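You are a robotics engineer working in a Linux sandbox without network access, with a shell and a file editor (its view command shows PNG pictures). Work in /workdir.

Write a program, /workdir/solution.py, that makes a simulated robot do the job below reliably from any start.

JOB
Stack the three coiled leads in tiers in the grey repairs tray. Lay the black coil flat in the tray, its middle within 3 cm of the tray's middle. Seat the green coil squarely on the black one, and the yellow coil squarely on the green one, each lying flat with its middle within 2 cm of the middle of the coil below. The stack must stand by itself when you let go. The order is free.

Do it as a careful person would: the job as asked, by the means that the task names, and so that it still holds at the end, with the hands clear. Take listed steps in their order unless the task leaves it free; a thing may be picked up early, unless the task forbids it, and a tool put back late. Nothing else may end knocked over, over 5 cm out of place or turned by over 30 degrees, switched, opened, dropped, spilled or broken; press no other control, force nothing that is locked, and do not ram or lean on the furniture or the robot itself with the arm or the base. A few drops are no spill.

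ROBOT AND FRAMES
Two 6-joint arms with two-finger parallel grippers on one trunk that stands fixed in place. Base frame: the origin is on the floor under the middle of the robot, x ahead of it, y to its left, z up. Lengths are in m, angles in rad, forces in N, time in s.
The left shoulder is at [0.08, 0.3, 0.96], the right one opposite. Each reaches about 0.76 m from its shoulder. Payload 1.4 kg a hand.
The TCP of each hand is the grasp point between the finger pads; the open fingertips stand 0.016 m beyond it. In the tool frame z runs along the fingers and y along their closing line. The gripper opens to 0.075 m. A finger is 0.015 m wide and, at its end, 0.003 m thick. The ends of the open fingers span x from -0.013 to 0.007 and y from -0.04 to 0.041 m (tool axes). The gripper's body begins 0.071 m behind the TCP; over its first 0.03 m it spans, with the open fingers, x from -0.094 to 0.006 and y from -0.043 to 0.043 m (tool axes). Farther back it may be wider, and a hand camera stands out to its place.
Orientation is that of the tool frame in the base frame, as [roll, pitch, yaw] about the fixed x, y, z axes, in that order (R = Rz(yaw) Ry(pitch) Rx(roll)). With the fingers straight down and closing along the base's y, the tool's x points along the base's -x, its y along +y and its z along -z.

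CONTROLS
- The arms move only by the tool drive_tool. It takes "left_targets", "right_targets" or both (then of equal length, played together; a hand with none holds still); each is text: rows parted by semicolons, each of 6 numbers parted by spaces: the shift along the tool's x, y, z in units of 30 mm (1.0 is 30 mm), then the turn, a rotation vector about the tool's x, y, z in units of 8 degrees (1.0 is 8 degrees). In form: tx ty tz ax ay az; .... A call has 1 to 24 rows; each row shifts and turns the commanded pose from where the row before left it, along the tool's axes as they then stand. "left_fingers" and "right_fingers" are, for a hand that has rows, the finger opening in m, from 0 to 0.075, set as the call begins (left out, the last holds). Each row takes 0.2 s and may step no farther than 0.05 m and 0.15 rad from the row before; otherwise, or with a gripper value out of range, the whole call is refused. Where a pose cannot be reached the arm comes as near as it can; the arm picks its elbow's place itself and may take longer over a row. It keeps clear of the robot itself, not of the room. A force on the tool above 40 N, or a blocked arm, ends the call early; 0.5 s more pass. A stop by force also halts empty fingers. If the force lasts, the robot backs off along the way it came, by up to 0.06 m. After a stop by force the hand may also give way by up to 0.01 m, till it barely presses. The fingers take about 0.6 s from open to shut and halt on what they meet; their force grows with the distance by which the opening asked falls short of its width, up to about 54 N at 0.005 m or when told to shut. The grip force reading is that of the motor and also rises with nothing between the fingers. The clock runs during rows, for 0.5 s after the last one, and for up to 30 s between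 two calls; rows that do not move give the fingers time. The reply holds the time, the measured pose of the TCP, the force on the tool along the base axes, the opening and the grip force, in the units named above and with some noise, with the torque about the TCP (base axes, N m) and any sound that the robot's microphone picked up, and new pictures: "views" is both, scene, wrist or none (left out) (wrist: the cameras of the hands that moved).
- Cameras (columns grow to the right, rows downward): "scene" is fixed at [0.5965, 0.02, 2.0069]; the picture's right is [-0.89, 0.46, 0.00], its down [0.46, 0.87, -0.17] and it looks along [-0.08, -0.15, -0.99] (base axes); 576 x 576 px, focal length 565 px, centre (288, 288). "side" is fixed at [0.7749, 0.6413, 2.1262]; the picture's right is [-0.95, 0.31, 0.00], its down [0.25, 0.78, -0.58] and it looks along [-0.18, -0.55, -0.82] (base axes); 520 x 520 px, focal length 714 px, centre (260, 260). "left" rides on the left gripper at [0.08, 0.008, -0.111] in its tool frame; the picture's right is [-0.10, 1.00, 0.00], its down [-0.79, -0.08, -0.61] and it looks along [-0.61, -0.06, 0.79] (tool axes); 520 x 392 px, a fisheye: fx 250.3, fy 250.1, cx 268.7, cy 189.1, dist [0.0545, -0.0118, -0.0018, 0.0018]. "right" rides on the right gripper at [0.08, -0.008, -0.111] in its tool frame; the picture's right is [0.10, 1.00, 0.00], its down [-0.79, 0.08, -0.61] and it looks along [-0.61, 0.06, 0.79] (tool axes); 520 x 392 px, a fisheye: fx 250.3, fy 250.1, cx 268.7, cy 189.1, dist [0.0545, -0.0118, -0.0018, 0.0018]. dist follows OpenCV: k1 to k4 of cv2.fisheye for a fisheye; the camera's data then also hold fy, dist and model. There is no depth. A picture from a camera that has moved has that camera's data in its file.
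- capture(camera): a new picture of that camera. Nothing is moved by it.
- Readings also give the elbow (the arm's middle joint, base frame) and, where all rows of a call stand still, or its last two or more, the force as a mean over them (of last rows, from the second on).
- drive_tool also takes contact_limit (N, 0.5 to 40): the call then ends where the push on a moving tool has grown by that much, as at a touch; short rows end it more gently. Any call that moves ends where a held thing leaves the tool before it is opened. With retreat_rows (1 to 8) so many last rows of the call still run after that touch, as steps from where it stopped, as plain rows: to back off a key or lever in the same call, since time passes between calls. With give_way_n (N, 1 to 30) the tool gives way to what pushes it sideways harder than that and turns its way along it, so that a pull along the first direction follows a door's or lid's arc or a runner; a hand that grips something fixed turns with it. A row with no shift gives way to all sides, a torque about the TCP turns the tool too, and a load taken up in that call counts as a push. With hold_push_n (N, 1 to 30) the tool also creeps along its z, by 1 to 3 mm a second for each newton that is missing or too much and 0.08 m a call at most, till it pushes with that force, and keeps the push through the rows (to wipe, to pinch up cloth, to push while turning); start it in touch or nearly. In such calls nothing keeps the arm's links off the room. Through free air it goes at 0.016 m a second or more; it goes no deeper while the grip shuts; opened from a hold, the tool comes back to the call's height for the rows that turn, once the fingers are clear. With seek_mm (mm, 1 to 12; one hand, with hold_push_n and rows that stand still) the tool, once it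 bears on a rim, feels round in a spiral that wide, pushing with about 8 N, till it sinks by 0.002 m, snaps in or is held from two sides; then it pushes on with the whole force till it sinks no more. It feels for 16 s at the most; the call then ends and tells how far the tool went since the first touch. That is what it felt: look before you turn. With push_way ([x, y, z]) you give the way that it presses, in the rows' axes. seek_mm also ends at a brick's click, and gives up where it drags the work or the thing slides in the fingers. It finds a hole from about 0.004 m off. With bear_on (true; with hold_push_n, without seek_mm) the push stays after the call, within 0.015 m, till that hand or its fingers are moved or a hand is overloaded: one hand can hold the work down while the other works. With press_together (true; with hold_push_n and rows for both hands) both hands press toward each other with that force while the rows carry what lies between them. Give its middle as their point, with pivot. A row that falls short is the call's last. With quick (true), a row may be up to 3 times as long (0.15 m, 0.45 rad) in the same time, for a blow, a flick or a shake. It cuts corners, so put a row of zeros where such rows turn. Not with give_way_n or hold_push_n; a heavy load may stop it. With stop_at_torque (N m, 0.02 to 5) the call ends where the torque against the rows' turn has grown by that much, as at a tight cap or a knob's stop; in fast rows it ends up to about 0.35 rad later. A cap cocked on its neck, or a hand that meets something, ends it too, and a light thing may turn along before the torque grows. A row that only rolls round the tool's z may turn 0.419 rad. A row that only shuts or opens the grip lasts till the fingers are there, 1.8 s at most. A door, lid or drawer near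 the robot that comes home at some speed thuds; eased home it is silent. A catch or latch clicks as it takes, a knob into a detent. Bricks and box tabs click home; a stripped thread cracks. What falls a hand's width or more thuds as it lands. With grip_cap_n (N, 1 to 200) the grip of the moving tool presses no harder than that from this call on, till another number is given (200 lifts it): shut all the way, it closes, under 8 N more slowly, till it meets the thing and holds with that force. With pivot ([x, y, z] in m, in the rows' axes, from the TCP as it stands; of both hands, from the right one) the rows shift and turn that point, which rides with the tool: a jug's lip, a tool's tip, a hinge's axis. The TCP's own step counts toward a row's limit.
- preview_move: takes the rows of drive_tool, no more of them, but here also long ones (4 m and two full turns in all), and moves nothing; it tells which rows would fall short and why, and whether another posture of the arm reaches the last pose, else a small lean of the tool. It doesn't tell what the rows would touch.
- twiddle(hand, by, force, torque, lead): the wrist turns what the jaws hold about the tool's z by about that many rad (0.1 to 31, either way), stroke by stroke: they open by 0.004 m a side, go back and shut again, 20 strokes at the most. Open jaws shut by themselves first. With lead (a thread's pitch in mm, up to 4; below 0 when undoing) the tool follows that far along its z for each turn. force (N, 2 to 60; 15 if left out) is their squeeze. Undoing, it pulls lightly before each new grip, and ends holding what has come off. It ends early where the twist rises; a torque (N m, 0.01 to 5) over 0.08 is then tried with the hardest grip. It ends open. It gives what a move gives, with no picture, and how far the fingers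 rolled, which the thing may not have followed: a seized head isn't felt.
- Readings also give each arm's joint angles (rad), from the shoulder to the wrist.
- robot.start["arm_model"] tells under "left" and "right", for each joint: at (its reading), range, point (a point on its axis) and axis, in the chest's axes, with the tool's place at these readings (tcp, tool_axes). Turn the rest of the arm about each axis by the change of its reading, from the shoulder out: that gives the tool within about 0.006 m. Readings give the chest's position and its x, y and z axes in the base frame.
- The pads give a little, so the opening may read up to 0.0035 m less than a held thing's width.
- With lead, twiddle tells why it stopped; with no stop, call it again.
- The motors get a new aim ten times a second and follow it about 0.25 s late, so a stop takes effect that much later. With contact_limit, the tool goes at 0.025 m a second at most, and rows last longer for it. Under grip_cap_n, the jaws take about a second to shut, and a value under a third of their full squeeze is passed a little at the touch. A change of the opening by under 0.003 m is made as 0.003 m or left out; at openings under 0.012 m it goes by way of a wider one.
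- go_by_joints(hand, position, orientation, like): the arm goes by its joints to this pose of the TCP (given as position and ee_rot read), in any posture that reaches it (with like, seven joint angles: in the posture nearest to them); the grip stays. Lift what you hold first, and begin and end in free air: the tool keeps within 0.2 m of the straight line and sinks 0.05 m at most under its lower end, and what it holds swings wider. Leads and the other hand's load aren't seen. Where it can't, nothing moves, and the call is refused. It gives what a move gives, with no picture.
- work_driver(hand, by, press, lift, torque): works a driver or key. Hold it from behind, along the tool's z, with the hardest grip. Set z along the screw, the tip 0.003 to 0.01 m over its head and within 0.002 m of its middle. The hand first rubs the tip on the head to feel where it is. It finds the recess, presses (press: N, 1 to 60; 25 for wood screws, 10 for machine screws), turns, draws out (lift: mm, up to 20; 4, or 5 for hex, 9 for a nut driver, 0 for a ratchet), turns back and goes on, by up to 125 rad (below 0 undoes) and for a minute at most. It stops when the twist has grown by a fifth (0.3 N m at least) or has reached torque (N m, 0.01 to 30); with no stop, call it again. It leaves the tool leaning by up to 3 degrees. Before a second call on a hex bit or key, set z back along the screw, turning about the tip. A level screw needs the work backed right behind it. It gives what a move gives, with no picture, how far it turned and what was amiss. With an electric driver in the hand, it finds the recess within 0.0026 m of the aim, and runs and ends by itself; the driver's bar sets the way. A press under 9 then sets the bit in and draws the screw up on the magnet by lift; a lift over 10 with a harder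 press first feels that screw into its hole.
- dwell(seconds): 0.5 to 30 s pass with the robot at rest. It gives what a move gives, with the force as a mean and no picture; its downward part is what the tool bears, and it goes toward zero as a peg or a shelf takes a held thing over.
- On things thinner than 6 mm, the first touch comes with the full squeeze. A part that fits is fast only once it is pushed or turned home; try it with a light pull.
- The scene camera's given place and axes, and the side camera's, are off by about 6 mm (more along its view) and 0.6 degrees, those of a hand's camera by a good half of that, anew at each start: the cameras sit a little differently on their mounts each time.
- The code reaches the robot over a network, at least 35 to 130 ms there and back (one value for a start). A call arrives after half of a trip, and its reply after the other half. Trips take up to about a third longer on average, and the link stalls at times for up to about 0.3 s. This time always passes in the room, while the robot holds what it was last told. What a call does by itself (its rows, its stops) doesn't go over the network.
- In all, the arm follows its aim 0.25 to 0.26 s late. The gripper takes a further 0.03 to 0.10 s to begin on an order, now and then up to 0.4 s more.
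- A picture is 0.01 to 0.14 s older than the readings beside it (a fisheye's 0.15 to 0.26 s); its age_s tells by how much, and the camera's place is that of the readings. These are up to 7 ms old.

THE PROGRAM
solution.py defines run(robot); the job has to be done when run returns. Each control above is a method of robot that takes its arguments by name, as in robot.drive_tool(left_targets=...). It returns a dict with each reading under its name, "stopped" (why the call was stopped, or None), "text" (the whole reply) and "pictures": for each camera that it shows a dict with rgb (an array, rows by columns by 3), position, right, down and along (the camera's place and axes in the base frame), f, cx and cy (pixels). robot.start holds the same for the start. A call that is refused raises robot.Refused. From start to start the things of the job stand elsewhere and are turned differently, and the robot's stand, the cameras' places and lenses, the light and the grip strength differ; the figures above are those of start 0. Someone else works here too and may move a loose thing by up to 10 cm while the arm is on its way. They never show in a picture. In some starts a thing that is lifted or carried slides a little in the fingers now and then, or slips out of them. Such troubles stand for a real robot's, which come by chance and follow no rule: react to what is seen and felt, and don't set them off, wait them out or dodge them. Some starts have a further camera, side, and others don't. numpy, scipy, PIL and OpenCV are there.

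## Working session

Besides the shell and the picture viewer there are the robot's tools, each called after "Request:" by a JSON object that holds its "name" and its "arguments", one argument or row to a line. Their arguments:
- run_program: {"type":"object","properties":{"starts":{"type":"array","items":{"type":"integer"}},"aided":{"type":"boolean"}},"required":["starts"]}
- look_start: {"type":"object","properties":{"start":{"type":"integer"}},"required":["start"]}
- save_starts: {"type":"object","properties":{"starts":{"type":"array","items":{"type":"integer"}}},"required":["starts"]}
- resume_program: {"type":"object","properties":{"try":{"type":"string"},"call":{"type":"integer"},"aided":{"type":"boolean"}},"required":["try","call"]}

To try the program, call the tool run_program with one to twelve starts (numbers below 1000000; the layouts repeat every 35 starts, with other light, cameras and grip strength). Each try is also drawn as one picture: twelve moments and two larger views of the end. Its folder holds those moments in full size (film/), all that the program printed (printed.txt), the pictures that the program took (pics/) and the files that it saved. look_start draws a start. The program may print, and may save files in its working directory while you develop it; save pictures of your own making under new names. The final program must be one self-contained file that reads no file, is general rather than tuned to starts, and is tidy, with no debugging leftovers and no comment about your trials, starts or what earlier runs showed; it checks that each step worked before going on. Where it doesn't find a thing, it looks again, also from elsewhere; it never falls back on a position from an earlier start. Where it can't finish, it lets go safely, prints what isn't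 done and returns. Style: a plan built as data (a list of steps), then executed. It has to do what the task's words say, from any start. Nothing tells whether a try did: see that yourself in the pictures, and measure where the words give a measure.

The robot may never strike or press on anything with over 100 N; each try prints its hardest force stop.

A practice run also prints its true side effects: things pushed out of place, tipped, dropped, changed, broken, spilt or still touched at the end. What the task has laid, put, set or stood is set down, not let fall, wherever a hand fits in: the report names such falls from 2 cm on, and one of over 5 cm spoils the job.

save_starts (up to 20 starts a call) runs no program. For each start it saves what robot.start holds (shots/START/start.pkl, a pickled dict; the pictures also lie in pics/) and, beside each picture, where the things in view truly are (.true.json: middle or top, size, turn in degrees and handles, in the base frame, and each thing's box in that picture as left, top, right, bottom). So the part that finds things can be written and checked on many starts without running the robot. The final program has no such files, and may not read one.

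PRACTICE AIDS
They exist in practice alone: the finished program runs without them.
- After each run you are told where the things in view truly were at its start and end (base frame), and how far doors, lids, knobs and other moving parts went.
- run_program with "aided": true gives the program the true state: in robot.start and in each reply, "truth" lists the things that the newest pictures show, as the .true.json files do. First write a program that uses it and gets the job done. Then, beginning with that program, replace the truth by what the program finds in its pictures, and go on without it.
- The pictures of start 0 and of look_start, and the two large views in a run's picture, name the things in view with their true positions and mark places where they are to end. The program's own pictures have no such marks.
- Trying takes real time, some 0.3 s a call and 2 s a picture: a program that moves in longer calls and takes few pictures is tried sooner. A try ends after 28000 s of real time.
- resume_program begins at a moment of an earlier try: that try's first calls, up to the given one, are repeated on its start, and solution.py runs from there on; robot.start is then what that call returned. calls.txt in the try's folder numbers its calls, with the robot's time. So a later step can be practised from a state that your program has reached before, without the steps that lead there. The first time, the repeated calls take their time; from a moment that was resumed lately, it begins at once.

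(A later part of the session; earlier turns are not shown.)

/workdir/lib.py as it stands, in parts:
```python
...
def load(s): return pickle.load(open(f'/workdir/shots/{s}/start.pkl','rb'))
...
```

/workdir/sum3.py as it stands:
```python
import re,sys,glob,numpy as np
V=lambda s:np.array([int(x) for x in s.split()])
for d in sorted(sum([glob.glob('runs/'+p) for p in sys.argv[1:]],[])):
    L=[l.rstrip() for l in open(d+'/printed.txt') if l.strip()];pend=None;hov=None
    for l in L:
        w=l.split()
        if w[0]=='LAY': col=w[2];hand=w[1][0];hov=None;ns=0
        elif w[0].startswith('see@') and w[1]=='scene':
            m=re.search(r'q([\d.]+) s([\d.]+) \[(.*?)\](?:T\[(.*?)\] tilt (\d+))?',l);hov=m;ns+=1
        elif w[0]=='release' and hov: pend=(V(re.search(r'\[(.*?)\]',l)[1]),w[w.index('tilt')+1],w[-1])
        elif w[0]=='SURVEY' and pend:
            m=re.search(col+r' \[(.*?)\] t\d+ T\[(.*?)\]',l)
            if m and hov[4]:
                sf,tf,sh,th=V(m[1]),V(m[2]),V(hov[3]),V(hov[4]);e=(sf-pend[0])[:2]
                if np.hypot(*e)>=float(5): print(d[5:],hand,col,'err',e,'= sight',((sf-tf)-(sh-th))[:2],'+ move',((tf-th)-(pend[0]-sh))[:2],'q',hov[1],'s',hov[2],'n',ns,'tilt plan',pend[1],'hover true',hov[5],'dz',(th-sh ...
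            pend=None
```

Request:
{"name": "run_program", "arguments": {
  "starts": [52,87,53,59,39,43,48,37,63,62,58,50],
  "aided": true
}}

```text
start 52: the program ran to its end; ended at 182 s after 109 calls; force stops 0; side effects: none; picture: runs/020_start52/film.png
truly, at the start (base frame, m): coiled lead middle [0.58, 0.335, 0.915], turned -72.0 degrees; repairs tray top [0.697, 0.0, 0.904], turned -90.0 degrees; coiled lead middle [0.499, -0.273, 0.915], turned 93.0 degrees; coiled lead middle [0.802, -0.327, 0.915], turned 80.0 degrees; case lid middle [0.132, -0.567, 1.06], turned to 0.0 degrees (shut 0.0, open 88.0); offcut of cable middle [0.388, -0.453, 0.883]; microphone case middle [0.149, -0.646, 1.074], turned -168.0 degrees; foil pack middle [0.21, -0.655, 0.715], turned -80.0 degrees; manual middle [0.566, -0.62, 0.904], turned -76.0 degrees; remote control middle [0.576, -0.65, 0.915], turned -20.0 degrees
truly, at the end (base frame, m): coiled lead middle [0.677, 0.004, 0.919], turned 108.0 degrees; repairs tray top [0.696, 0.0, 0.904], turned -90.0 degrees; coiled lead middle [0.675, 0.0, 0.95], turned 82.0 degrees; coiled lead middle [0.668, 0.0, 0.98], turned 126.0 degrees; offcut of cable middle [0.388, -0.453, 0.883]; case lid middle [0.132, -0.567, 1.06], turned to 0.0 degrees (shut 0.0, open 88.0); microphone case middle [0.149, -0.646, 1.074], turned -168.0 degrees
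truly, parts that move: case lid turns from 0 (shut) to 88 (open) degrees: 0 at the start, 0 to 0 on the way, 0 at the end; channel four level knob turns from 0 (shut) to 270 (open) degrees: 110 at the start, 110 to 110 on the way, 110 at the end; channel four bass knob turns from 0 (shut) to 270 (open) degrees: 70 at the start, 70 to 70 on the way, 70 at the end; channel three level knob turns from 0 (shut) to 270 (open) degrees: 160 at the start, 160 to 160 on the way, 160 at the end; channel four treble knob turns from 0 (shut) to 270 (open) degrees: 135 at the start, 135 to 135 on the way, 135 at the end; channel three bass knob turns from 0 (shut) to 270 (open) degrees: 110 at the start, 110 to 110 on the way, 110 at the end; channel two level knob turns from 0 (shut) to 270 (open) degrees: 135 at the start, 135 to 135 on the way, 135 at the end; channel three treble knob turns from 0 (shut) to 270 (open) degrees: 70 at the start, 70 to 70 on the way, 70 at the end

start 87: the program ran to its end; ended at 190 s after 110 calls; force stops 0; side effects: none; picture: runs/020_start87/film.png
truly, at the start (base frame, m): coiled lead middle [0.58, 0.335, 0.915], turned -72.0 degrees; repairs tray top [0.697, 0.0, 0.904], turned -90.0 degrees; coiled lead middle [0.499, -0.273, 0.915], turned 93.0 degrees; coiled lead middle [0.802, -0.327, 0.915], turned 80.0 degrees; case lid middle [0.132, -0.567, 1.06], turned to 0.0 degrees (shut 0.0, open 88.0); rear case latch middle [0.221, -0.576, 1.174], turned to -0.0 degrees (shut 0.0, open 80.0); offcut of cable middle [0.388, -0.453, 0.883]; microphone case middle [0.149, -0.646, 1.074], turned -168.0 degrees; headphone stand middle [0.1, -0.816, 1.056], turned -22.0 degrees; foil pack middle [0.21, -0.655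, 0.715], turned -80.0 degrees; headphones middle [0.1, -0.816, 1.074], turned -22.0 degrees; manual middle [0.566, -0.62, 0.904], turned -76.0 degrees; remote control middle [0.576, -0.65, 0.915], turned -20.0 degrees
truly, at the end (base frame, m): coiled lead middle [0.68, -0.002, 0.919], turned -60.0 degrees; repairs tray top [0.698, 0.0, 0.904], turned -90.0 degrees; coiled lead middle [0.677, -0.006, 0.949], turned 81.0 degrees; coiled lead middle [0.672, -0.007, 0.98], turned 113.0 degrees; offcut of cable middle [0.388, -0.453, 0.883]; case lid middle [0.132, -0.567, 1.06], turned to 0.0 degrees (shut 0.0, open 88.0); rear case latch middle [0.221, -0.576, 1.174], turned to -0.0 degrees (shut 0.0, open 80.0); microphone case middle [0.149, -0.646, 1.074], turned -168.0 degrees
truly, parts that move: case lid turns from 0 (shut) to 88 (open) degrees: 0 at the start, 0 to 0 on the way, 0 at the end; rear case latch turns from 0 (shut) to 80 (open) degrees: -0 at the start, -0 to -0 on the way, -0 at the end; channel four level knob turns from 0 (shut) to 270 (open) degrees: 110 at the start, 110 to 110 on the way, 110 at the end; channel three level knob turns from 0 (shut) to 270 (open) degrees: 160 at the start, 160 to 160 on the way, 160 at the end; channel four bass knob turns from 0 (shut) to 270 (open) degrees: 70 at the start, 70 to 70 on the way, 70 at the end; channel three bass knob turns from 0 (shut) to 270 (open) degrees: 110 at the start, 110 to 110 on the way, 110 at the end; channel two level knob turns from 0 (shut) to 270 (open) degrees: 135 at the start, 135 to 135 on the way, 135 at the end; channel four treble knob turns from 0 (shut) to 270 (open) degrees: 135 at the start, 135 to 135 on the way, 135 at the end

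start 53: the program ran to its end; ended at 213 s after 118 calls; force stops 0; side effects: none; picture: runs/020_start53/film.png
truly, at the start (base frame, m): coiled lead middle [0.568, 0.376, 0.915], turned -114.0 degrees; repairs tray top [0.675, 0.05, 0.904], turned -90.0 degrees; coiled lead middle [0.65, -0.193, 0.915], turned -5.0 degrees; coiled lead middle [0.833, -0.298, 0.915], turned -81.0 degrees; offcut of cable middle [0.438, -0.403, 0.883]; case lid middle [0.182, -0.517, 1.06], turned to 0.0 degrees (shut 0.0, open 88.0); foil pack middle [0.26, -0.605, 0.715], turned -80.0 degrees; rear case latch middle [0.271, -0.526, 1.174], turned to -0.0 degrees (shut 0.0, open 80.0); microphone case middle [0.199, -0.596, 1.074], turned -168.0 degrees; manual middle [0.616, -0.57, 0.904], turned -76.0 degrees; channel four level knob middle [0.758, 0.569, 0.944], turned to 110.0 degrees (shut 0.0, open 270.0); remote control middle [0.626, -0.6, 0.915], turned -20.0 degrees; channel three level knob middle [0.758, 0.619, 0.944], turned to 160.0 degrees (shut 0.0, open 270.0)
truly, at the end (base frame, m): coiled lead middle [0.663, 0.041, 0.919], turned -106.0 degrees; repairs tray top [0.68, 0.046, 0.904], turned -89.0 degrees; coiled lead middle [0.66, 0.039, 0.95], turned -13.0 degrees; coiled lead middle [0.659, 0.039, 0.98], turned 81.0 degrees; case lid middle [0.182, -0.517, 1.06], turned to 0.0 degrees (shut 0.0, open 88.0); offcut of cable middle [0.438, -0.403, 0.883]; rear case latch middle [0.271, -0.526, 1.174], turned to -0.0 degrees (shut 0.0, open 80.0); microphone case middle [0.199, -0.596, 1.074], turned -168.0 degrees; foil pack middle [0.26, -0.605, 0.715], turned -80.0 degrees
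truly, parts that move: case lid turns from 0 (shut) to 88 (open) degrees: 0 at the start, 0 to 0 on the way, 0 at the end; rear case latch turns from 0 (shut) to 80 (open) degrees: -0 at the start, -0 to -0 on the way, -0 at the end; channel four level knob turns from 0 (shut) to 270 (open) degrees: 110 at the start, 110 to 110 on the way, 110 at the end; channel three level knob turns from 0 (shut) to 270 (open) degrees: 160 at the start, 160 to 160 on the way, 160 at the end; channel four bass knob turns from 0 (shut) to 270 (open) degrees: 70 at the start, 70 to 70 on the way, 70 at the end; channel three bass knob turns from 0 (shut) to 270 (open) degrees: 110 at the start, 110 to 110 on the way, 110 at the end; channel four treble knob turns from 0 (shut) to 270 (open) degrees: 135 at the start, 135 to 135 on the way, 135 at the end; channel two level knob turns from 0 (shut) to 270 (open) degrees: 135 at the start, 135 to 135 on the way, 135 at the end

start 59: the program ran to its end; ended at 209 s after 126 calls; force stops 0; side effects: none; picture: runs/020_start59/film.png
truly, at the start (base frame, m): coiled lead middle [0.604, 0.388, 0.915], turned 116.0 degrees; repairs tray top [0.57, 0.154, 0.904], turned -90.0 degrees; coiled lead middle [0.534, -0.208, 0.915], turned 5.0 degrees; coiled lead middle [0.75, -0.111, 0.915], turned -87.0 degrees; offcut of cable middle [0.438, -0.453, 0.883]; repairs tray middle [0.57, 0.154, 0.925], turned -90.0 degrees; case lid middle [0.182, -0.567, 1.06], turned to 0.0 degrees (shut 0.0, open 88.0); foil pack middle [0.26, -0.655, 0.715], turned -80.0 degrees; microphone case middle [0.199, -0.646, 1.074], turned -168.0 degrees; manual middle [0.616, -0.62, 0.904], turned -76.0 degrees
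truly, at the end (base frame, m): coiled lead middle [0.565, 0.155, 0.919], turned 130.0 degrees; repairs tray top [0.571, 0.154, 0.904], turned -90.0 degrees; coiled lead middle [0.562, 0.156, 0.95], turned 124.0 degrees; coiled lead middle [0.555, 0.16, 0.98], turned 10.0 degrees; case lid middle [0.182, -0.567, 1.06], turned to 0.0 degrees (shut 0.0, open 88.0); offcut of cable middle [0.438, -0.453, 0.883]; repairs tray middle [0.571, 0.154, 0.925], turned -90.0 degrees; microphone case middle [0.199, -0.646, 1.074], turned -168.0 degrees
truly, parts that move: case lid turns from 0 (shut) to 88 (open) degrees: 0 at the start, 0 to 0 on the way, 0 at the end; channel four level knob turns from 0 (shut) to 270 (open) degrees: 110 at the start, 110 to 110 on the way, 110 at the end; channel four bass knob turns from 0 (shut) to 270 (open) degrees: 70 at the start, 70 to 70 on the way, 70 at the end; channel four treble knob turns from 0 (shut) to 270 (open) degrees: 135 at the start, 135 to 135 on the way, 135 at the end; channel three level knob turns from 0 (shut) to 270 (open) degrees: 160 at the start, 160 to 160 on the way, 160 at the end; channel three bass knob turns from 0 (shut) to 270 (open) degrees: 110 at the start, 110 to 110 on the way, 110 at the end; channel four input slides from 0 (shut) to 0 (open) mm: -0 at the start, -0 to -0 on the way, -0 at the end; channel three treble knob turns from 0 (shut) to 270 (open) degrees: 70 at the start, 70 to 70 on the way, 70 at the end

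start 39: the program ran to its end; ended at 178 s after 102 calls; force stops 0; side effects: none; picture: runs/020_start39/film.png
truly, at the start (base frame, m): coiled lead middle [0.671, 0.304, 0.915], turned -39.0 degrees; repairs tray top [0.62, 0.022, 0.904], turned -90.0 degrees; coiled lead middle [0.512, -0.237, 0.915], turned 149.0 degrees; coiled lead middle [0.791, -0.32, 0.915], turned -131.0 degrees; offcut of cable middle [0.488, -0.553, 0.883]; case lid middle [0.232, -0.667, 1.06], turned to 0.0 degrees (shut 0.0, open 88.0); repairs tray middle [0.62, 0.022, 0.925], turned -90.0 degrees
truly, at the end (base frame, m): coiled lead middle [0.61, 0.023, 0.919], turned -124.0 degrees; repairs tray top [0.623, 0.022, 0.904], turned -90.0 degrees; coiled lead middle [0.608, 0.026, 0.95], turned 77.0 degrees; coiled lead middle [0.605, 0.024, 0.98], turned -102.0 degrees; case lid middle [0.232, -0.667, 1.06], turned to 0.0 degrees (shut 0.0, open 88.0); offcut of cable middle [0.488, -0.553, 0.883]; rear case latch middle [0.321, -0.676, 1.174], turned to -0.0 degrees (shut 0.0, open 80.0)
truly, parts that move: case lid turns from 0 (shut) to 88 (open) degrees: 0 at the start, 0 to 0 on the way, 0 at the end; rear case latch turns from 0 (shut) to 80 (open) degrees: -0 at the start, -0 to -0 on the way, -0 at the end; channel four level knob turns from 0 (shut) to 270 (open) degrees: 110 at the start, 110 to 110 on the way, 110 at the end; channel four bass knob turns from 0 (shut) to 270 (open) degrees: 70 at the start, 70 to 70 on the way, 70 at the end; channel four treble knob turns from 0 (shut) to 270 (open) degrees: 135 at the start, 135 to 135 on the way, 135 at the end; channel three level knob turns from 0 (shut) to 270 (open) degrees: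 160 at the start, 160 to 160 on the way, 160 at the end; channel three bass knob turns from 0 (shut) to 270 (open) degrees: 110 at the start, 110 to 110 on the way, 110 at the end; channel four input slides from 0 (shut) to 0 (open) mm: -0 at the start, -0 to -0 on the way, -0 at the end

start 43: the program ran to its end; ended at 239 s after 140 calls; force stops 1, the hardest at 40 N; side effects: none; picture: runs/020_start43/film.png
truly, at the start (base frame, m): coiled lead middle [0.673, 0.14, 0.915], turned -81.0 degrees; repairs tray top [0.673, -0.1, 0.904], turned -90.0 degrees; coiled lead middle [0.581, -0.429, 0.915], turned 63.0 degrees; coiled lead middle [0.798, -0.355, 0.915], turned 84.0 degrees; offcut of cable middle [0.388, -0.553, 0.883]; case lid middle [0.132, -0.667, 1.06], turned to 0.0 degrees (shut 0.0, open 88.0); microphone case middle [0.149, -0.746, 1.074], turned -168.0 degrees; manual middle [0.566, -0.72, 0.904], turned -76.0 degrees; foil pack middle [0.21, -0.755, 0.715], turned -80.0 degrees
truly, at the end (base frame, m): coiled lead middle [0.67, -0.096, 0.919], turned 151.0 degrees; repairs tray top [0.678, -0.096, 0.904], turned -91.0 degrees; coiled lead middle [0.67, -0.095, 0.95], turned 104.0 degrees; coiled lead middle [0.67, -0.099, 0.98], turned 106.0 degrees; offcut of cable middle [0.388, -0.553, 0.883]; case lid middle [0.132, -0.667, 1.06], turned to 0.0 degrees (shut 0.0, open 88.0)
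truly, parts that move: case lid turns from 0 (shut) to 88 (open) degrees: 0 at the start, 0 to 0 on the way, 0 at the end; channel four level knob turns from 0 (shut) to 270 (open) degrees: 110 at the start, 110 to 110 on the way, 110 at the end; channel four bass knob turns from 0 (shut) to 270 (open) degrees: 70 at the start, 70 to 70 on the way, 70 at the end; channel four treble knob turns from 0 (shut) to 270 (open) degrees: 135 at the start, 135 to 135 on the way, 135 at the end; channel three level knob turns from 0 (shut) to 270 (open) degrees: 160 at the start, 160 to 160 on the way, 160 at the end; channel three bass knob turns from 0 (shut) to 270 (open) degrees: 110 at the start, 110 to 110 on the way, 110 at the end; channel four input slides from 0 (shut) to 0 (open) mm: -0 at the start, -0 to -0 on the way, -0 at the end; channel three treble knob turns from 0 (shut) to 270 (open) degrees: 70 at the start, 70 to 70 on the way, 70 at the end

start 48: the program ran to its end; ended at 165 s after 99 calls; force stops 0; side effects: none; picture: runs/020_start48/film.png
truly, at the start (base frame, m): coiled lead middle [0.527, 0.205, 0.915], turned -82.0 degrees; repairs tray top [0.52, -0.122, 0.904], turned -90.0 degrees; coiled lead middle [0.46, -0.371, 0.918], turned -90.0 degrees; coiled lead middle [0.786, -0.389, 0.915], turned 20.0 degrees; case lid middle [0.132, -0.567, 1.06], turned to 0.0 degrees (shut 0.0, open 88.0); rear case latch middle [0.221, -0.576, 1.174], turned to -0.0 degrees (shut 0.0, open 80.0); offcut of cable middle [0.387, -0.453, 0.883]; microphone case middle [0.149, -0.646, 1.074], turned -168.0 degrees; front case latch middle [0.054, -0.612, 1.174], turned to -0.0 degrees (shut 0.0, open 80.0); channel four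 level knob middle [0.603, 0.397, 0.944], turned to 110.0 degrees (shut 0.0, open 270.0); channel three level knob middle [0.603, 0.447, 0.944], turned to 160.0 degrees (shut 0.0, open 270.0); channel four bass knob middle [0.646, 0.397, 0.944], turned to 70.0 degrees (shut 0.0, open 270.0); channel two level knob middle [0.603, 0.497, 0.944], turned to 135.0 degrees (shut 0.0, open 270.0); foil pack middle [0.21, -0.655, 0.715], turned -80.0 degrees; headphone stand middle [0.1, -0.816, 1.056], turned -22.0 degrees; headphones middle [0.1, -0.816, 1.074], turned -22.0 degrees
truly, at the end (base frame, m): coiled lead middle [0.523, -0.124, 0.919], turned -171.0 degrees; repairs tray top [0.52, -0.122, 0.904], turned -90.0 degrees; coiled lead middle [0.521, -0.125, 0.949], turned -22.0 degrees; coiled lead middle [0.521, -0.124, 0.979], turned 17.0 degrees; offcut of cable middle [0.387, -0.452, 0.883]; case lid middle [0.132, -0.567, 1.06], turned to 0.0 degrees (shut 0.0, open 88.0); rear case latch middle [0.221, -0.576, 1.174], turned to -0.0 degrees (shut 0.0, open 80.0); repairs tray middle [0.52, -0.122, 0.925], turned -90.0 degrees; microphone case middle [0.149, -0.646, 1.074], turned -168.0 degrees; front case latch middle [0.054, -0.612, 1.174], turned to -0.0 degrees (shut 0.0, open 80.0); channel four level knob middle [0.603, 0.397, 0.944], turned to 110.0 degrees (shut 0.0, open 270.0); channel three level knob middle [0.603, 0.447, 0.944], turned to 160.0 degrees (shut 0.0, open 270.0); channel two level knob middle [0.603, 0.497, 0.944], turned to 135.0 degrees (shut 0.0, open 270.0); channel four bass knob middle [0.646, 0.397, 0.944], turned to 70.0 degrees (shut 0.0, open 270.0); foil pack middle [0.21, -0.655, 0.715], turned -80.0 degrees
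truly, parts that move: case lid turns from 0 (shut) to 88 (open) degrees: 0 at the start, 0 to 0 on the way, 0 at the end; rear case latch turns from 0 (shut) to 80 (open) degrees: -0 at the start, -0 to -0 on the way, -0 at the end; front case latch turns from 0 (shut) to 80 (open) degrees: -0 at the start, -0 to -0 on the way, -0 at the end; channel four level knob turns from 0 (shut) to 270 (open) degrees: 110 at the start, 110 to 110 on the way, 110 at the end; channel three level knob turns from 0 (shut) to 270 (open) degrees: 160 at the start, 160 to 160 on the way, 160 at the end; channel four bass knob turns from 0 (shut) to 270 (open) degrees: 70 at the start, 70 to 70 on the way, 70 at the end; channel two level knob turns from 0 (shut) to 270 (open) degrees: 135 at the start, 135 to 135 on the way, 135 at the end; channel three bass knob turns from 0 (shut) to 270 (open) degrees: 110 at the start, 110 to 110 on the way, 110 at the end

start 37: the program ran to its end; ended at 149 s after 92 calls; force stops 0; side effects: none; picture: runs/020_start37/film.png
truly, at the start (base frame, m): coiled lead middle [0.456, 0.111, 0.915], turned 162.0 degrees; repairs tray top [0.481, -0.15, 0.904], turned -90.0 degrees; coiled lead middle [0.444, -0.396, 0.915], turned 91.0 degrees; coiled lead middle [0.696, -0.302, 0.915], turned -10.0 degrees; offcut of cable middle [0.438, -0.603, 0.883]; channel four level knob middle [0.564, 0.369, 0.944], turned to 110.0 degrees (shut 0.0, open 270.0); channel three level knob middle [0.564, 0.419, 0.944], turned to 160.0 degrees (shut 0.0, open 270.0); repairs tray middle [0.481, -0.15, 0.925], turned -90.0 degrees; channel two level knob middle [0.564, 0.469, 0.944], turned to 135.0 degrees (shut 0.0, open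 270.0); channel four bass knob middle [0.607, 0.369, 0.944], turned to 70.0 degrees (shut 0.0, open 270.0); channel three bass knob middle [0.607, 0.419, 0.944], turned to 110.0 degrees (shut 0.0, open 270.0); channel one level knob middle [0.564, 0.519, 0.944], turned to 70.0 degrees (shut 0.0, open 270.0); channel two bass knob middle [0.607, 0.469, 0.944], turned to 160.0 degrees (shut 0.0, open 270.0); small mixer middle [0.626, 0.444, 0.917], turned -90.0 degrees; channel four treble knob middle [0.65, 0.369, 0.944], turned to 135.0 degrees (shut 0.0, open 270.0); channel three treble knob middle [0.65, 0.419, 0.944], turned to 70.0 degrees (shut 0.0, open 270.0)
truly, at the end (base frame, m): coiled lead middle [0.474, -0.151, 0.919], turned -142.0 degrees; repairs tray top [0.48, -0.15, 0.904], turned -90.0 degrees; coiled lead middle [0.473, -0.151, 0.949], turned 75.0 degrees; coiled lead middle [0.471, -0.15, 0.979], turned 2.0 degrees; repairs tray middle [0.48, -0.15, 0.925], turned -90.0 degrees; channel four level knob middle [0.564, 0.369, 0.944], turned to 110.0 degrees (shut 0.0, open 270.0); channel three level knob middle [0.564, 0.419, 0.944], turned to 160.0 degrees (shut 0.0, open 270.0); channel two level knob middle [0.564, 0.469, 0.944], turned to 135.0 degrees (shut 0.0, open 270.0); channel four bass knob middle [0.607, 0.369, 0.944], turned to 70.0 degrees (shut 0.0, open 270.0); channel three bass knob middle [0.607, 0.419, 0.944], turned to 110.0 degrees (shut 0.0, open 270.0); offcut of cable middle [0.438, -0.603, 0.883]; channel one level knob middle [0.564, 0.519, 0.944], turned to 70.0 degrees (shut 0.0, open 270.0); channel two bass knob middle [0.607, 0.469, 0.944], turned to 160.0 degrees (shut 0.0, open 270.0); case lid middle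 [0.182, -0.717, 1.06], turned to 0.0 degrees (shut 0.0, open 88.0); small mixer middle [0.626, 0.444, 0.917], turned -90.0 degrees; channel four treble knob middle [0.65, 0.369, 0.944], turned to 135.0 degrees (shut 0.0, open 270.0)
truly, parts that move: channel four level knob turns from 0 (shut) to 270 (open) degrees: 110 at the start, 110 to 110 on the way, 110 at the end; channel three level knob turns from 0 (shut) to 270 (open) degrees: 160 at the start, 160 to 160 on the way, 160 at the end; channel two level knob turns from 0 (shut) to 270 (open) degrees: 135 at the start, 135 to 135 on the way, 135 at the end; channel four bass knob turns from 0 (shut) to 270 (open) degrees: 70 at the start, 70 to 70 on the way, 70 at the end; channel three bass knob turns from 0 (shut) to 270 (open) degrees: 110 at the start, 110 to 110 on the way, 110 at the end; channel one level knob turns from 0 (shut) to 270 (open) degrees: 70 at the start, 70 to 70 on the way, 70 at the end; channel two bass knob turns from 0 (shut) to 270 (open) degrees: 160 at the start, 160 to 160 on the way, 160 at the end; channel four treble knob turns from 0 (shut) to 270 (open) degrees: 135 at the start, 135 to 135 on the way, 135 at the end

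start 63: the program ran to its end; ended at 112 s after 71 calls; force stops 0; side effects: none; picture: runs/020_start63/film.png
truly, at the start (base frame, m): coiled lead middle [0.592, 0.351, 0.915], turned -87.0 degrees; repairs tray top [0.52, 0.142, 0.904], turned -90.0 degrees; coiled lead middle [0.411, -0.136, 0.915], turned 149.0 degrees; coiled lead middle [0.679, -0.23, 0.915], turned -119.0 degrees; case lid middle [0.132, -0.617, 1.06], turned to 0.0 degrees (shut 0.0, open 88.0); offcut of cable middle [0.388, -0.503, 0.883]; microphone case middle [0.149, -0.696, 1.074], turned -168.0 degrees; repairs tray middle [0.52, 0.142, 0.925], turned -90.0 degrees; foil pack middle [0.21, -0.705, 0.715], turned -80.0 degrees; manual middle [0.566, -0.67, 0.904], turned -76.0 degrees; headphone stand middle [0.1, -0.866, 1.056], turned -22.0 degrees; headphones middle [0.1, -0.866, 1.074], turned -22.0 degrees; remote control middle [0.576, -0.7, 0.915], turned -20.0 degrees
truly, at the end (base frame, m): coiled lead middle [0.519, 0.144, 0.919], turned -106.0 degrees; repairs tray top [0.522, 0.14, 0.904], turned -90.0 degrees; coiled lead middle [0.519, 0.145, 0.95], turned 86.0 degrees; coiled lead middle [0.517, 0.139, 0.98], turned -53.0 degrees; offcut of cable middle [0.388, -0.503, 0.883]; repairs tray middle [0.522, 0.14, 0.925], turned -90.0 degrees; case lid middle [0.132, -0.617, 1.06], turned to 0.0 degrees (shut 0.0, open 88.0); microphone case middle [0.149, -0.696, 1.074], turned -168.0 degrees
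truly, parts that move: case lid turns from 0 (shut) to 88 (open) degrees: 0 at the start, 0 to 0 on the way, 0 at the end; channel four level knob turns from 0 (shut) to 270 (open) degrees: 110 at the start, 110 to 110 on the way, 110 at the end; channel four bass knob turns from 0 (shut) to 270 (open) degrees: 70 at the start, 70 to 70 on the way, 70 at the end; channel four treble knob turns from 0 (shut) to 270 (open) degrees: 135 at the start, 135 to 135 on the way, 135 at the end; channel three level knob turns from 0 (shut) to 270 (open) degrees: 160 at the start, 160 to 160 on the way, 160 at the end; channel four input slides from 0 (shut) to 0 (open) mm: -0 at the start, -0 to -0 on the way, -0 at the end; channel three bass knob turns from 0 (shut) to 270 (open) degrees: 110 at the start, 110 to 110 on the way, 110 at the end; channel three treble knob turns from 0 (shut) to 270 (open) degrees: 70 at the start, 70 to 70 on the way, 70 at the end

start 62: the program ran to its end; ended at 134 s after 80 calls; force stops 0; side effects: none; picture: runs/020_start62/film.png
truly, at the start (base frame, m): coiled lead middle [0.683, 0.244, 0.915], turned 86.0 degrees; repairs tray top [0.642, 0.0, 0.904], turned -90.0 degrees; coiled lead middle [0.604, -0.367, 0.915], turned 8.0 degrees; coiled lead middle [0.817, -0.347, 0.915], turned 87.0 degrees; offcut of cable middle [0.438, -0.453, 0.883]; case lid middle [0.182, -0.567, 1.06], turned to 0.0 degrees (shut 0.0, open 88.0); foil pack middle [0.26, -0.655, 0.715], turned -80.0 degrees; rear case latch middle [0.271, -0.576, 1.174], turned to -0.0 degrees (shut 0.0, open 80.0); microphone case middle [0.199, -0.646, 1.074], turned -168.0 degrees; manual middle [0.616, -0.62, 0.904], turned -76.0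 degrees; repairs tray middle [0.642, 0.0, 0.925], turned -90.0 degrees
truly, at the end (base frame, m): coiled lead middle [0.628, 0.003, 0.919], turned 71.0 degrees; repairs tray top [0.647, -0.002, 0.904], turned -90.0 degrees; coiled lead middle [0.627, 0.007, 0.95], turned 23.0 degrees; coiled lead middle [0.62, 0.004, 0.98], turned 123.0 degrees; case lid middle [0.182, -0.567, 1.06], turned to 0.0 degrees (shut 0.0, open 88.0); offcut of cable middle [0.438, -0.453, 0.883]; rear case latch middle [0.271, -0.576, 1.174], turned to -0.0 degrees (shut 0.0, open 80.0); microphone case middle [0.199, -0.646, 1.074], turned -168.0 degrees
truly, parts that move: case lid turns from 0 (shut) to 88 (open) degrees: 0 at the start, 0 to 0 on the way, 0 at the end; rear case latch turns from 0 (shut) to 80 (open) degrees: -0 at the start, -0 to -0 on the way, -0 at the end; channel four level knob turns from 0 (shut) to 270 (open) degrees: 110 at the start, 110 to 110 on the way, 110 at the end; channel four bass knob turns from 0 (shut) to 270 (open) degrees: 70 at the start, 70 to 70 on the way, 70 at the end; channel four treble knob turns from 0 (shut) to 270 (open) degrees: 135 at the start, 135 to 135 on the way, 135 at the end; channel three level knob turns from 0 (shut) to 270 (open) degrees: 160 at the start, 160 to 160 on the way, 160 at the end; channel three bass knob turns from 0 (shut) to 270 (open) degrees: 110 at the start, 110 to 110 on the way, 110 at the end; channel four input slides from 0 (shut) to 0 (open) mm: -0 at the start, -0 to -0 on the way, -0 at the end

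start 58: the program ran to its end; ended at 247 s after 137 calls; force stops 0; side effects: none; picture: runs/020_start58/film.png
truly, at the start (base frame, m): coiled lead middle [0.468, 0.513, 0.915], turned 21.0 degrees; repairs tray top [0.57, 0.178, 0.904], turned -90.0 degrees; coiled lead middle [0.549, -0.166, 0.915], turned -178.0 degrees; coiled lead middle [0.751, -0.117, 0.915], turned 6.0 degrees; offcut of cable middle [0.438, -0.453, 0.883]; case lid middle [0.182, -0.567, 1.06], turned to 0.0 degrees (shut 0.0, open 88.0); foil pack middle [0.26, -0.655, 0.715], turned -80.0 degrees; rear case latch middle [0.271, -0.576, 1.174], turned to -0.0 degrees (shut 0.0, open 80.0); channel four level knob middle [0.653, 0.697, 0.944], turned to 110.0 degrees (shut 0.0, open 270.0); channel three level knob middle [0.653, 0.747, 0.944], turned to 160.0 degrees (shut 0.0, open 270.0); microphone case middle [0.199, -0.646, 1.074], turned -168.0 degrees; channel two level knob middle [0.653, 0.797, 0.944], turned to 135.0 degrees (shut 0.0, open 270.0); channel four bass knob middle [0.696, 0.697, 0.944], turned to 70.0 degrees (shut 0.0, open 270.0); manual middle [0.616, -0.62, 0.904], turned -76.0 degrees
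truly, at the end (base frame, m): coiled lead middle [0.568, 0.178, 0.919], turned 28.0 degrees; repairs tray top [0.571, 0.177, 0.904], turned -90.0 degrees; coiled lead middle [0.568, 0.18, 0.95], turned -142.0 degrees; coiled lead middle [0.566, 0.18, 0.98], turned 82.0 degrees; case lid middle [0.182, -0.567, 1.06], turned to 0.0 degrees (shut 0.0, open 88.0); offcut of cable middle [0.438, -0.453, 0.883]; rear case latch middle [0.271, -0.576, 1.174], turned to -0.0 degrees (shut 0.0, open 80.0); repairs tray middle [0.571, 0.177, 0.925], turned -90.0 degrees; front case latch middle [0.104, -0.612, 1.174], turned to -0.0 degrees (shut 0.0, open 80.0); microphone case middle [0.199, -0.646, 1.074], turned -168.0 degrees
truly, parts that move: case lid turns from 0 (shut) to 88 (open) degrees: 0 at the start, 0 to 0 on the way, 0 at the end; rear case latch turns from 0 (shut) to 80 (open) degrees: -0 at the start, -0 to -0 on the way, -0 at the end; channel four level knob turns from 0 (shut) to 270 (open) degrees: 110 at the start, 110 to 110 on the way, 110 at the end; channel three level knob turns from 0 (shut) to 270 (open) degrees: 160 at the start, 160 to 160 on the way, 160 at the end; channel two level knob turns from 0 (shut) to 270 (open) degrees: 135 at the start, 135 to 135 on the way, 135 at the end; channel four bass knob turns from 0 (shut) to 270 (open) degrees: 70 at the start, 70 to 70 on the way, 70 at the end; front case latch turns from 0 (shut) to 80 (open) degrees: -0 at the start, -0 to -0 on the way, -0 at the end; channel three bass knob turns from 0 (shut) to 270 (open) degrees: 110 at the start, 110 to 110 on the way, 110 at the end

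start 50: the program ran to its end; ended at 138 s after 84 calls; force stops 0; side effects: none; picture: runs/020_start50/film.png
truly, at the start (base frame, m): coiled lead middle [0.566, 0.353, 0.915], turned 133.0 degrees; repairs tray top [0.57, -0.005, 0.904], turned -90.0 degrees; coiled lead middle [0.455, -0.287, 0.915], turned 121.0 degrees; coiled lead middle [0.686, -0.31, 0.915], turned 125.0 degrees; offcut of cable middle [0.438, -0.503, 0.883]; case lid middle [0.182, -0.617, 1.06], turned to 0.0 degrees (shut 0.0, open 88.0); repairs tray middle [0.57, -0.005, 0.925], turned -90.0 degrees; channel four level knob middle [0.653, 0.514, 0.944], turned to 110.0 degrees (shut 0.0, open 270.0); rear case latch middle [0.271, -0.626, 1.174], turned to -0.0 degrees (shut 0.0, open 80.0); channel three level knob middle [0.653, 0.564, 0.944], turned to 160.0 degrees (shut 0.0, open 270.0); foil pack middle [0.26, -0.705, 0.715], turned -80.0 degrees; channel four bass knob middle [0.696, 0.514, 0.944], turned to 70.0 degrees (shut 0.0, open 270.0)
truly, at the end (base frame, m): coiled lead middle [0.569, -0.006, 0.919], turned 116.0 degrees; repairs tray top [0.574, -0.005, 0.904], turned -90.0 degrees; coiled lead middle [0.57, -0.008, 0.95], turned 56.0 degrees; coiled lead middle [0.567, -0.01, 0.98], turned 162.0 degrees; offcut of cable middle [0.438, -0.503, 0.883]; case lid middle [0.182, -0.617, 1.06], turned to 0.0 degrees (shut 0.0, open 88.0); rear case latch middle [0.271, -0.626, 1.174], turned to -0.0 degrees (shut 0.0, open 80.0); front case latch middle [0.104, -0.662, 1.174], turned to -0.0 degrees (shut 0.0, open 80.0); microphone case middle [0.199, -0.696, 1.074], turned -168.0 degrees
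truly, parts that move: case lid turns from 0 (shut) to 88 (open) degrees: 0 at the start, 0 to 0 on the way, 0 at the end; channel four level knob turns from 0 (shut) to 270 (open) degrees: 110 at the start, 110 to 110 on the way, 110 at the end; rear case latch turns from 0 (shut) to 80 (open) degrees: -0 at the start, -0 to -0 on the way, -0 at the end; channel three level knob turns from 0 (shut) to 270 (open) degrees: 160 at the start, 160 to 160 on the way, 160 at the end; channel four bass knob turns from 0 (shut) to 270 (open) degrees: 70 at the start, 70 to 70 on the way, 70 at the end; front case latch turns from 0 (shut) to 80 (open) degrees: -0 at the start, -0 to -0 on the way, -0 at the end; channel three bass knob turns from 0 (shut) to 270 (open) degrees: 110 at the start, 110 to 110 on the way, 110 at the end; channel four treble knob turns from 0 (shut) to 270 (open) degrees: 135 at the start, 135 to 135 on the way, 135 at the end
```

```bash
cd /workdir; python sum.py '020*'; python sum3.py '020*';  grep -v '^$' runs/020_start43/printed.txt | cut -c1-220 | grep -n -B22 -A22 'passed its limit\|force'
```

```text
020_start37 [1, 2, 2] Trb t0/h-3 Trg t0/h2 Dry Try SLIP BACK x Try t0/h0 92 clock 149.1
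020_start39 [12, 6, 4] Tlb x Dlb Tlb t0/h4 Trg t0/h6 Dry Try t2/h2 102 clock 177.4
020_start43 [12, 1, 4] Dlb Tlb via t0/h1 Trb x Trb t0/h8 OOR Trg t0/h-2 Dry FORCE x Dry Try t4/h4 140 clock 238.5
020_start48 [3, 3, 1] Tlb x Tlb x Tlb t14/h12 Trg t0/h-2 Dry Try t0/h1 99 clock 164.6
020_start50 [7, 2, 5] Tlb x Tlb t0/h4 Trg t0/h12 Try x Try t0/h1 84 clock 138.2
020_start52 [20, 5, 6] Tlb via t0/h0 Trb t8/h-1 Trg t12/h-1 Dry Try t8/h2 109 clock 181.5
020_start53 [17, 4, 1] Tlb t0/h1 Trg t12/h5 Dry Dry Try via t0/h2 Tly t4/h1 118 clock 213.2
020_start58 [2, 2, 2] Tlb t0/h0 Trg via t0/h-1 Tlg x Tlg x Tlg t0/h0 Dry Try via t0/h-1 Tly t0/h0 137 clock 246.7
020_start59 [6, 4, 7] Tlb t0/h0 Trg x Trg via t0/h3 Tlg t0/h-2 Dry Try via t0/h1 Tly t0/h-2 126 clock 209.1
020_start62 [19, 5, 5] Tlb t0/h1 Trg t2/h4 Dry Try t2/h2 80 clock 134.2
020_start63 [4, 1, 4] Tlb t0/h3 Trg t0/h4 Try t0/h2 71 clock 111.8
020_start87 [17, 4, 5] Tlb via t0/h3 Tlb t12/h5 Trg t10/h2 Dry Try t8/h2 110 clock 190.2
020_start39 r green err [-3  5] = sight [-1  2] + move [-2  3] q 0.94 s 0.55 n 3 tilt plan 0 hover true 2 dz -7 h 6
020_start43 r black err [8 2] = sight [5 0] + move [3 2] q 0.91 s 0.52 n 3 tilt plan 0 hover true 4 dz -9 h 8
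020_start43 r yellow err [ 3 -4] = sight [ 4 -2] + move [-1 -2] q 0.92 s 0.55 n 3 tilt plan 4 hover true 6 dz -10 h 4
020_start48 l black err [ 7 -5] = sight [ 4 -1] + move [ 3 -4] q 0.81 s 0.72 n 3 tilt plan 14 hover true 22 dz -9 h 12
020_start50 r yellow err [-2 -5] = sight [-1 -6] + move [-1  1] q 0.76 s 0.68 n 2 tilt plan 0 hover true 1 dz -1 h 1
020_start52 l black err [-4  4] = sight [-1  2] + move [-3  2] q 1.00 s 0.58 n 2 tilt plan 0 hover true 2 dz 0 h 0
020_start52 r black err [-1  9] = sight [-2  2] + move [1 7] q 0.75 s 0.75 n 2 tilt plan 8 hover true 15 dz 3 h -1
020_start52 r green err [ 4 -3] = sight [ 1 -2] + move [ 3 -1] q 0.95 s 0.73 n 2 tilt plan 12 hover true 15 dz 0 h -1
020_start53 l black err [ 3 -4] = sight [ 0 -3] + move [ 3 -1] q 0.85 s 0.57 n 2 tilt plan 0 hover true 7 dz -6 h 1
020_start53 r yellow err [-3 -4] = sight [-1 -1] + move [-2 -3] q 0.96 s 0.63 n 2 tilt plan 0 hover true 0 dz -2 h 2
020_start59 l yellow err [-7  2] = sight [-1  3] + move [-6 -1] q 0.96 s 0.63 n 2 tilt plan 0 hover true 1 dz 4 h -2
020_start62 r green err [2 6] = sight [1 5] + move [1 1] q 0.94 s 0.67 n 2 tilt plan 2 hover true 6 dz -4 h 4
020_start87 r green err [ 4 -3] = sight [ 3 -1] + move [ 1 -2] q 0.91 s 0.70 n 2 tilt plan 10 hover true 14 dz -1 h 2
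69-     go [536 -484 923] err [1 -1 2] F [-0.5, 0.5, 0.7] w 0.0419 
70-    marks 779
71-   take -> True w 0.0149 err [2 -1 2] read z 938 F [-0.6, 0.1, 1.3]
72- LAY right green black
73-    hold@80 match 0.88/0.88 slide [0 0 0] tilt 2 true 0 -2 w 0.0149
74-    hold@82 match 0.82/0.82 slide [0 0 2] tilt 8 true 3 -29 w 0.0149
75-    see@83 scene green d [0 -16 0] [ 0. -0. -2.] q1.03 s0.45 [677 -129 1025]T[672 -111 1019] tilt 6
76-     go [665 -171 1005] err [-1 0 15] F [11.0, 4.7, 3.5] w 0.0149 
77-    hold@85 match 0.87/0.87 slide [ 2 -2  6] tilt 5 true 5 -5 w 0.0149
78-    see@86 scene green d [3 1 0] [ 0. -0. -1.] q0.97 s0.52 [676 -114 1006]T[670 -97 1001] tilt 5
79-     go [668 -170 977] err [-3 -1 -6] F [-7.4, -2.5, -3.5] w 0.0149 
80-     go [668 -170 962] err [-2 0 1] F [-5.2, -1.4, 1.3] w 0.0149 
81-   release [676 -115 949] tilt 0 reach 0.629 offset [2 -26 -13] high -2
82-     go [666 -170 998] err [-1 -1 -6] F [-8.6, -2.6, -3.0] w 0.035 
83-   lay -> True
84-     go [240 -300 1010] err [-2 -1 -10] F [1.5, 1.0, 1.4] w 0.035 
85-SURVEY call 92 t151 tray [689 -115]  | yellow [806 -381 915] t0 T[798 -355 915] tilt 0 | black [677 -115 919] t0 T[670 -96 919] tilt 0 | green [678 -114 949] t0 T[670 -95 950] tilt 0
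86- DRAW right yellow pitch 61 roll 55 [-120 9 0] reach 0.726
87-     go [756 -377 978] err [-1 1 -9] F [8.8, -1.1, -0.8] w 0.0 
88-    see@94 wrist yellow d [0 -7 16] [ 1. -5. -0.] q0.99 s0.82 
89-     go [756 -377 978] err [0 -2 -8] F [-8.3, 1.5, -3.6] w 0.0 
90-    see@96 wrist yellow d [8 -3 13] [ 1. -5. -0.] q0.99 s0.85 
91:      !! call 97 ['stops so far: 1, the hardest at 40 N', 'stopped in row 4 (right hand): the force on the tool passed its limit at 40 N (the readings are from after the stop); the commanded pose is now the measured one'
92-     go [756 -377 978] err [-7 4 -8] F [14.0, -2.2, 1.3] w 0.0 FALSE
93-   draw -> False
94-     go [240 -300 1010] err [2 -1 11] F [1.8, -0.7, 3.2] w 0.035 
95-SURVEY call 100 t168 tray [689 -115]  | yellow [806 -381 915] t0 T[798 -355 915] tilt 0 | black [677 -115 919] t0 T[670 -96 919] tilt 0 | green [679 -114 949] t0 T[670 -95 950] tilt 0
96- DRAW right yellow pitch 61 roll -55 [-119 13 0] reach 0.730
97-     go [756 -375 978] err [-3 0 -10] F [12.0, -0.6, -0.2] w 0.0 
98-    see@102 wrist yellow d [13 37 19] [-1.  0. -0.] q0.85 s0.67 
99-     go [756 -375 978] err [0 1 2] F [13.0, -0.7, 0.7] w 0.0 
100-    see@104 wrist yellow d [-10 -6 10] [-1. -5.  0.] q0.89 s1.00 
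101-     go [756 -375 978] err [-3 -1 13] F [-9.0, 0.3, -2.8] w 0.0 
102-    see@106 wrist yellow d [2 -4 9] [-1. -5.  0.] q0.90 s1.00 
103-     go [756 -375 933] err [5 -1 -10] F [5.6, -0.1, 0.4] w 0.0 
104-     press err [1 0 -14] [0. 1. 0.] aim [-12 1 -21] F [-7.3, -1.0, -0.5]
105-     press err [-3 -1 -15] [ 0.  2. -0.] aim [-20 2 -27] F [6.6, -0.6, 2.7]
106-     go [637 -362 933] err [-3 -1 -15] F [6.6, -0.6, 2.7] w 0.0 
107-     go [640 -364 963] err [3 0 -2] F [0.1, -0.9, -2.7] w 0.0 
108-   draw -> True
109-SURVEY call 113 t194 tray [689 -115]  | yellow [685 -368 915] t0 T[680 -345 915] tilt 0 | black [677 -115 919] t0 T[670 -96 919] tilt 0 | green [678 -114 949] t0 T[670 -95 950] tilt 0
110- TAKE right yellow angle 151 pitch 47 reach 0.608
111-    see@115 wrist yellow d [0 -10 -7] [ 0. -4.  0.] q0.98 s1.00 
112-     go [652 -416 968] err [0 1 -2] F [9.2, -0.1, 1.6] w 0.0419 
113-    see@117 wrist yellow d [-1 -1 2] [ 0. -4.  0.] q0.97 s0.97 
```

```bash
cd /workdir; grep -v '^$' runs/020_start43/printed.txt | sed -n '1,68p;91p' | cut -c1-420; sed -n 90,100p runs/020_start43/calls.txt; ls runs/020_start43/film; python - <<'E'
import pickle,numpy as np
np.set_printoptions(precision=3,suppress=True,linewidth=170)
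for e in pickle.load(open('runs/020_start43/log.pkl','rb')):
    if e[0]=='follow' and 92<e[1]<110: print(e[1],e[4],'q',e[5],'aim',e[6],'read',e[7],'trim',e[8][0])
E
```

```text
SURVEY call 5 t7 tray [683 -119]  | black [684 123 915] t0 T[673 140 915] tilt 0 | green [584 -451 915] t0 T[581 -429 915] tilt 0 | yellow [806 -380 915] t0 T[798 -355 915] tilt 0
 DRAW left black pitch 43 roll 0 [-76 22 0] reach 0.629
    see@7 wrist black d [-13 15 8] [-3. -1. -0.] q0.95 s0.93 
     go [639 135 982] err [1 0 1] F [6.6, -2.2, 1.1] w 0.0 
    see@9 wrist black d [1 2 -2] [-3. -1. -0.] q0.94 s0.95 
     go [639 135 937] err [3 2 3] F [8.5, -2.2, 1.4] w 0.0 
     press err [2 0 1] [-0. -1. -0.] aim [-15 3 -18] F [6.1, -1.4, 4.3]
     press err [1 1 0] [-0. -0. -0.] aim [-34 9 -29] F [7.0, -1.5, 4.2]
     go [563 157 937] err [1 1 0] F [7.0, -1.5, 4.2] w 0.0 
     go [568 157 982] err [1 0 7] F [-0.6, -0.4, -1.7] w 0.0 
   draw -> True
SURVEY call 16 t29 tray [683 -119]  | black [600 159 915] t0 T[589 174 915] tilt 0 | green [584 -452 915] t0 T[581 -429 915] tilt 0 | yellow [806 -381 915] t0 T[798 -355 915] tilt 0
 TAKE left black angle 151 pitch 35 reach 0.522
    see@18 wrist black d [1 -6 3] [-1. -1. -0.] q0.99 s0.93 
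     go [608 216 968] err [1 1 4] F [-7.5, 1.4, -2.5] w 0.0419 
    see@20 wrist black d [0 -1 0] [-2. -1. -0.] q1.00 s0.95 
     go [608 216 923] err [1 -1 1] F [0.6, 0.1, 1.9] w 0.0419 
    marks 713
   take -> True w 0.0188 err [2 0 0] read z 926 F [3.4, 0.2, 3.8]
 LAY left black [ 0.41  -0.03   0.915]
    hold@26 match 0.92/0.92 slide [0 0 0] tilt 1 true 1 -1 w 0.0188
    hold@28 match 0.66/0.66 slide [0 2 2] tilt 2 true 1 -1 w 0.0188
    see@29 scene black d [1 5 0] [-0. -0. -2.] q0.97 s0.62 [410 -24 1008]T[403 -12 1007] tilt 1
     go [465 -19 950] err [-2 -2 -1] F [3.3, -2.1, -0.9] w 0.0188 
    hold@31 match 0.67/0.68 slide [0 2 2] tilt 0 true 1 -1 w 0.0188
    see@32 scene black d [-1 0 0] [-0. -0. -2.] q0.99 s0.65 [407 -31 939]T[401 -18 938] tilt 1
     go [465 -19 937] err [2 2 -1] F [-3.9, 2.0, -2.6] w 0.0188 
     go [465 -19 922] err [0 1 4] F [-2.4, 2.9, 2.7] w 0.0188 
   release [410 -30 915] tilt 0 reach 0.448 offset [11 -7 -3] high 1
     go [466 -18 966] err [2 2 0] F [-1.4, 0.4, -2.9] w 0.0347 
   lay -> True
SURVEY call 38 t64 tray [683 -119]  | green [584 -451 915] t0 T[581 -429 915] tilt 0 | yellow [806 -381 915] t0 T[798 -355 915] tilt 0 | black [411 -29 915] t0 T[404 -15 915] tilt 0
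 TAKE right black angle 104 pitch 47 reach 0.423
    see@40 wrist black d [35 -25 13] [ 3. -3.  0.] q0.96 s0.92 
     go [461 -67 968] err [2 0 1] F [-4.6, -0.7, -1.4] w 0.0419 
    see@42 wrist black d [2 -3 -2] [ 2. -3.  0.] q0.96 s1.00 
   take -> False w 0.0419 err [39 -26 60] read z 983 F [-4.6, -0.7, -1.4]
SURVEY call 44 t77 tray [683 -119]  | green [584 -451 915] t0 T[581 -429 915] tilt 0 | yellow [806 -381 915] t0 T[798 -355 915] tilt 0 | black [447 -84 915] t0 T[441 -69 915] tilt 0
 TAKE right black angle 104 pitch 47 reach 0.423
    see@46 wrist black d [0 25 15] [-0. -3. -0.] q0.93 s0.92 
     go [491 -129 968] err [0 1 1] F [-3.9, -1.8, -1.0] w 0.0419 
    see@48 wrist black d [1 3 -3] [ 0. -3. -0.] q0.97 s1.00 
     go [491 -129 923] err [0 0 1] F [0.7, 0.0, 2.0] w 0.0419 
    marks 728
   take -> True w 0.0201 err [0 0 0] read z 938 F [-0.9, -0.4, 1.7]
 LAY right black tray
    hold@54 match 0.90/0.90 slide [-2  2  0] tilt 3 true 0 -4 w 0.0201
     go [662 -179 1030] err [1 0 8] F [-13.2, -4.6, -7.6] w 0.0201 
    hold@56 match 0.87/0.87 slide [0 0 0] tilt 8 true 3 -40 w 0.0201
    see@57 scene black d [-7 2 0] [-0.  0.  1.] q0.99 s0.55 [663 -116 1033]T[668 -96 1012] tilt 5
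     go [661 -179 1001] err [-1 0 -6] F [12.8, 4.7, 2.1] w 0.0201 
    hold@59 match 0.89/0.89 slide [-2  2  0] tilt 9 true 5 -11 w 0.0201
    see@60 scene black d [10 2 0] [-0.  0.  1.] q0.85 s0.57 [676 -116 992]T[675 -97 978] tilt 5
     go [661 -179 1001] err [-1 -1 0] F [-11.0, -3.9, -6.7] w 0.0201 
    hold@62 match 0.85/0.86 slide [-2  2  0] tilt 6 true 4 -9 w 0.0201
    see@63 scene black d [3 -3 0] [-0.  0.  1.] q0.91 s0.52 [669 -122 995]T[667 -103 986] tilt 4
     go [664 -178 939] err [-2 0 2] F [-2.9, -1.6, -2.1] w 0.0201 
     go [664 -178 924] err [5 3 11] F [3.7, -0.2, 5.4] w 0.0201 
   release [669 -117 919] tilt 0 reach 0.617 offset [7 -27 -16] high 8
      !! call 66 ["right hand out of reach, approached as far as the arm can: row 1 (row 1: the arm can't take that pose from this posture; short by 0.0 m and 0.052 rad)"]
     go [669 -175 976] err [-2 -1 -2] F [-4.1, -1.6, -2.1] w 0.035 
   lay -> True
     go [240 -300 1010] err [-4 -2 -22] F [1.5, 0.0, 1.9] w 0.035 
SURVEY call 70 t114 tray [689 -115]  | green [584 -451 915] t0 T[581 -429 915] tilt 0 | yellow [806 -381 915] t0 T[798 -355 915] tilt 0 | black [677 -115 919] t0 T[670 -96 919] tilt 0
 TAKE right green angle 151 pitch 47 reach 0.512
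    see@72 wrist green d [10 -16 2] [ 0. -4.  0.] q1.02 s0.97 
     go [536 -484 968] err [-2 1 0] F [-4.9, 2.0, -0.3] w 0.0419 
    see@74 wrist green d [0 0 3] [-0. -4.  0.] q0.99 s0.97 
      !! call 97 ['stops so far: 1, the hardest at 40 N', 'stopped in row 4 (right hand): the force on the tool passed its limit at 40 N (the readings are from after the stop); the commanded pose is now the measured one']
90 146.6 s drive_tool
91 151.1 s drive_tool
92 151.2 s capture
93 158.4 s drive_tool
94 158.5 s capture
95 160.3 s drive_tool
96 160.4 s capture
97 161.8 s drive_tool
98 166.9 s drive_tool
99 167.8 s go_by_joints
100 167.9 s capture
00_0s.png
01_16s.png
02_37s.png
03_64s.png
04_83s.png
05_99s.png
06_115s.png
07_136s.png
08_160s.png
09_205s.png
10_223s.png
11_239s.png
93 True q [-0.137  1.06   0.589  0.429  0.056  0.929] aim [-0.134  1.042  0.594  0.413  0.052  0.925] read [-0.134  1.07   0.593  0.433 -0.053  0.927] trim [0. 0. 0.]
95 True q [-0.15   1.079  0.505  0.494  0.067  0.922] aim [-0.154  1.106  0.43   0.535  0.074  0.919] read [-0.152  1.103  0.476  0.513 -0.07   0.922] trim [ 0.    -0.001  0.006]
97 False q [-0.155  1.091  0.48   0.464  0.073  0.922] aim [-0.15   1.083  0.49   0.513  0.069  0.925] read [-0.15   1.084  0.489  0.513 -0.07   0.923] trim [0.   0.   0.01]
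98 True q [ 0.    -0.367  1.987  1.312  0.     0.   ] aim [ 0.005 -0.371  1.946  1.342 -0.005 -0.003] read [ 0.    -0.389  1.96   1.319  0.002 -0.009] trim [0.   0.   0.01]
101 True q [-0.044  1.083  0.599  0.396 -0.056 -0.929] aim [-0.047  1.065  0.603  0.381 -0.051 -0.936] read [-0.044  1.07   0.649  0.374  0.057 -0.93 ] trim [0. 0. 0.]
103 True q [ 0.023  1.134  0.48   0.394 -0.117 -0.901] aim [ 0.026  1.125  0.43   0.408 -0.123 -0.898] read [ 0.024  1.134  0.473  0.398  0.118 -0.904] trim [0.002 0.    0.006]
105 True q [ 0.012  1.101  0.48   0.479 -0.105 -0.903] aim [ 0.008  1.102  0.43   0.513 -0.1   -0.905] read [ 0.012  1.079  0.483  0.483  0.108 -0.904] trim [ 0.002 -0.     0.005]
108 True q [ 0.004  1.08   0.669  0.331 -0.097 -0.906] aim [ 0.001  1.11   0.638  0.327 -0.093 -0.907] read [ 0.003  1.117  0.639  0.321  0.096 -0.908] trim [ 0.003  0.    -0.003]
109 True q [ 0.004  1.08   0.669  0.331 -0.097 -0.906] aim [ 0.004  1.116  0.658  0.413 -0.089 -0.895] read [ 0.005  1.114  0.642  0.347  0.098 -0.904] trim [ 0.003  0.    -0.003]
```

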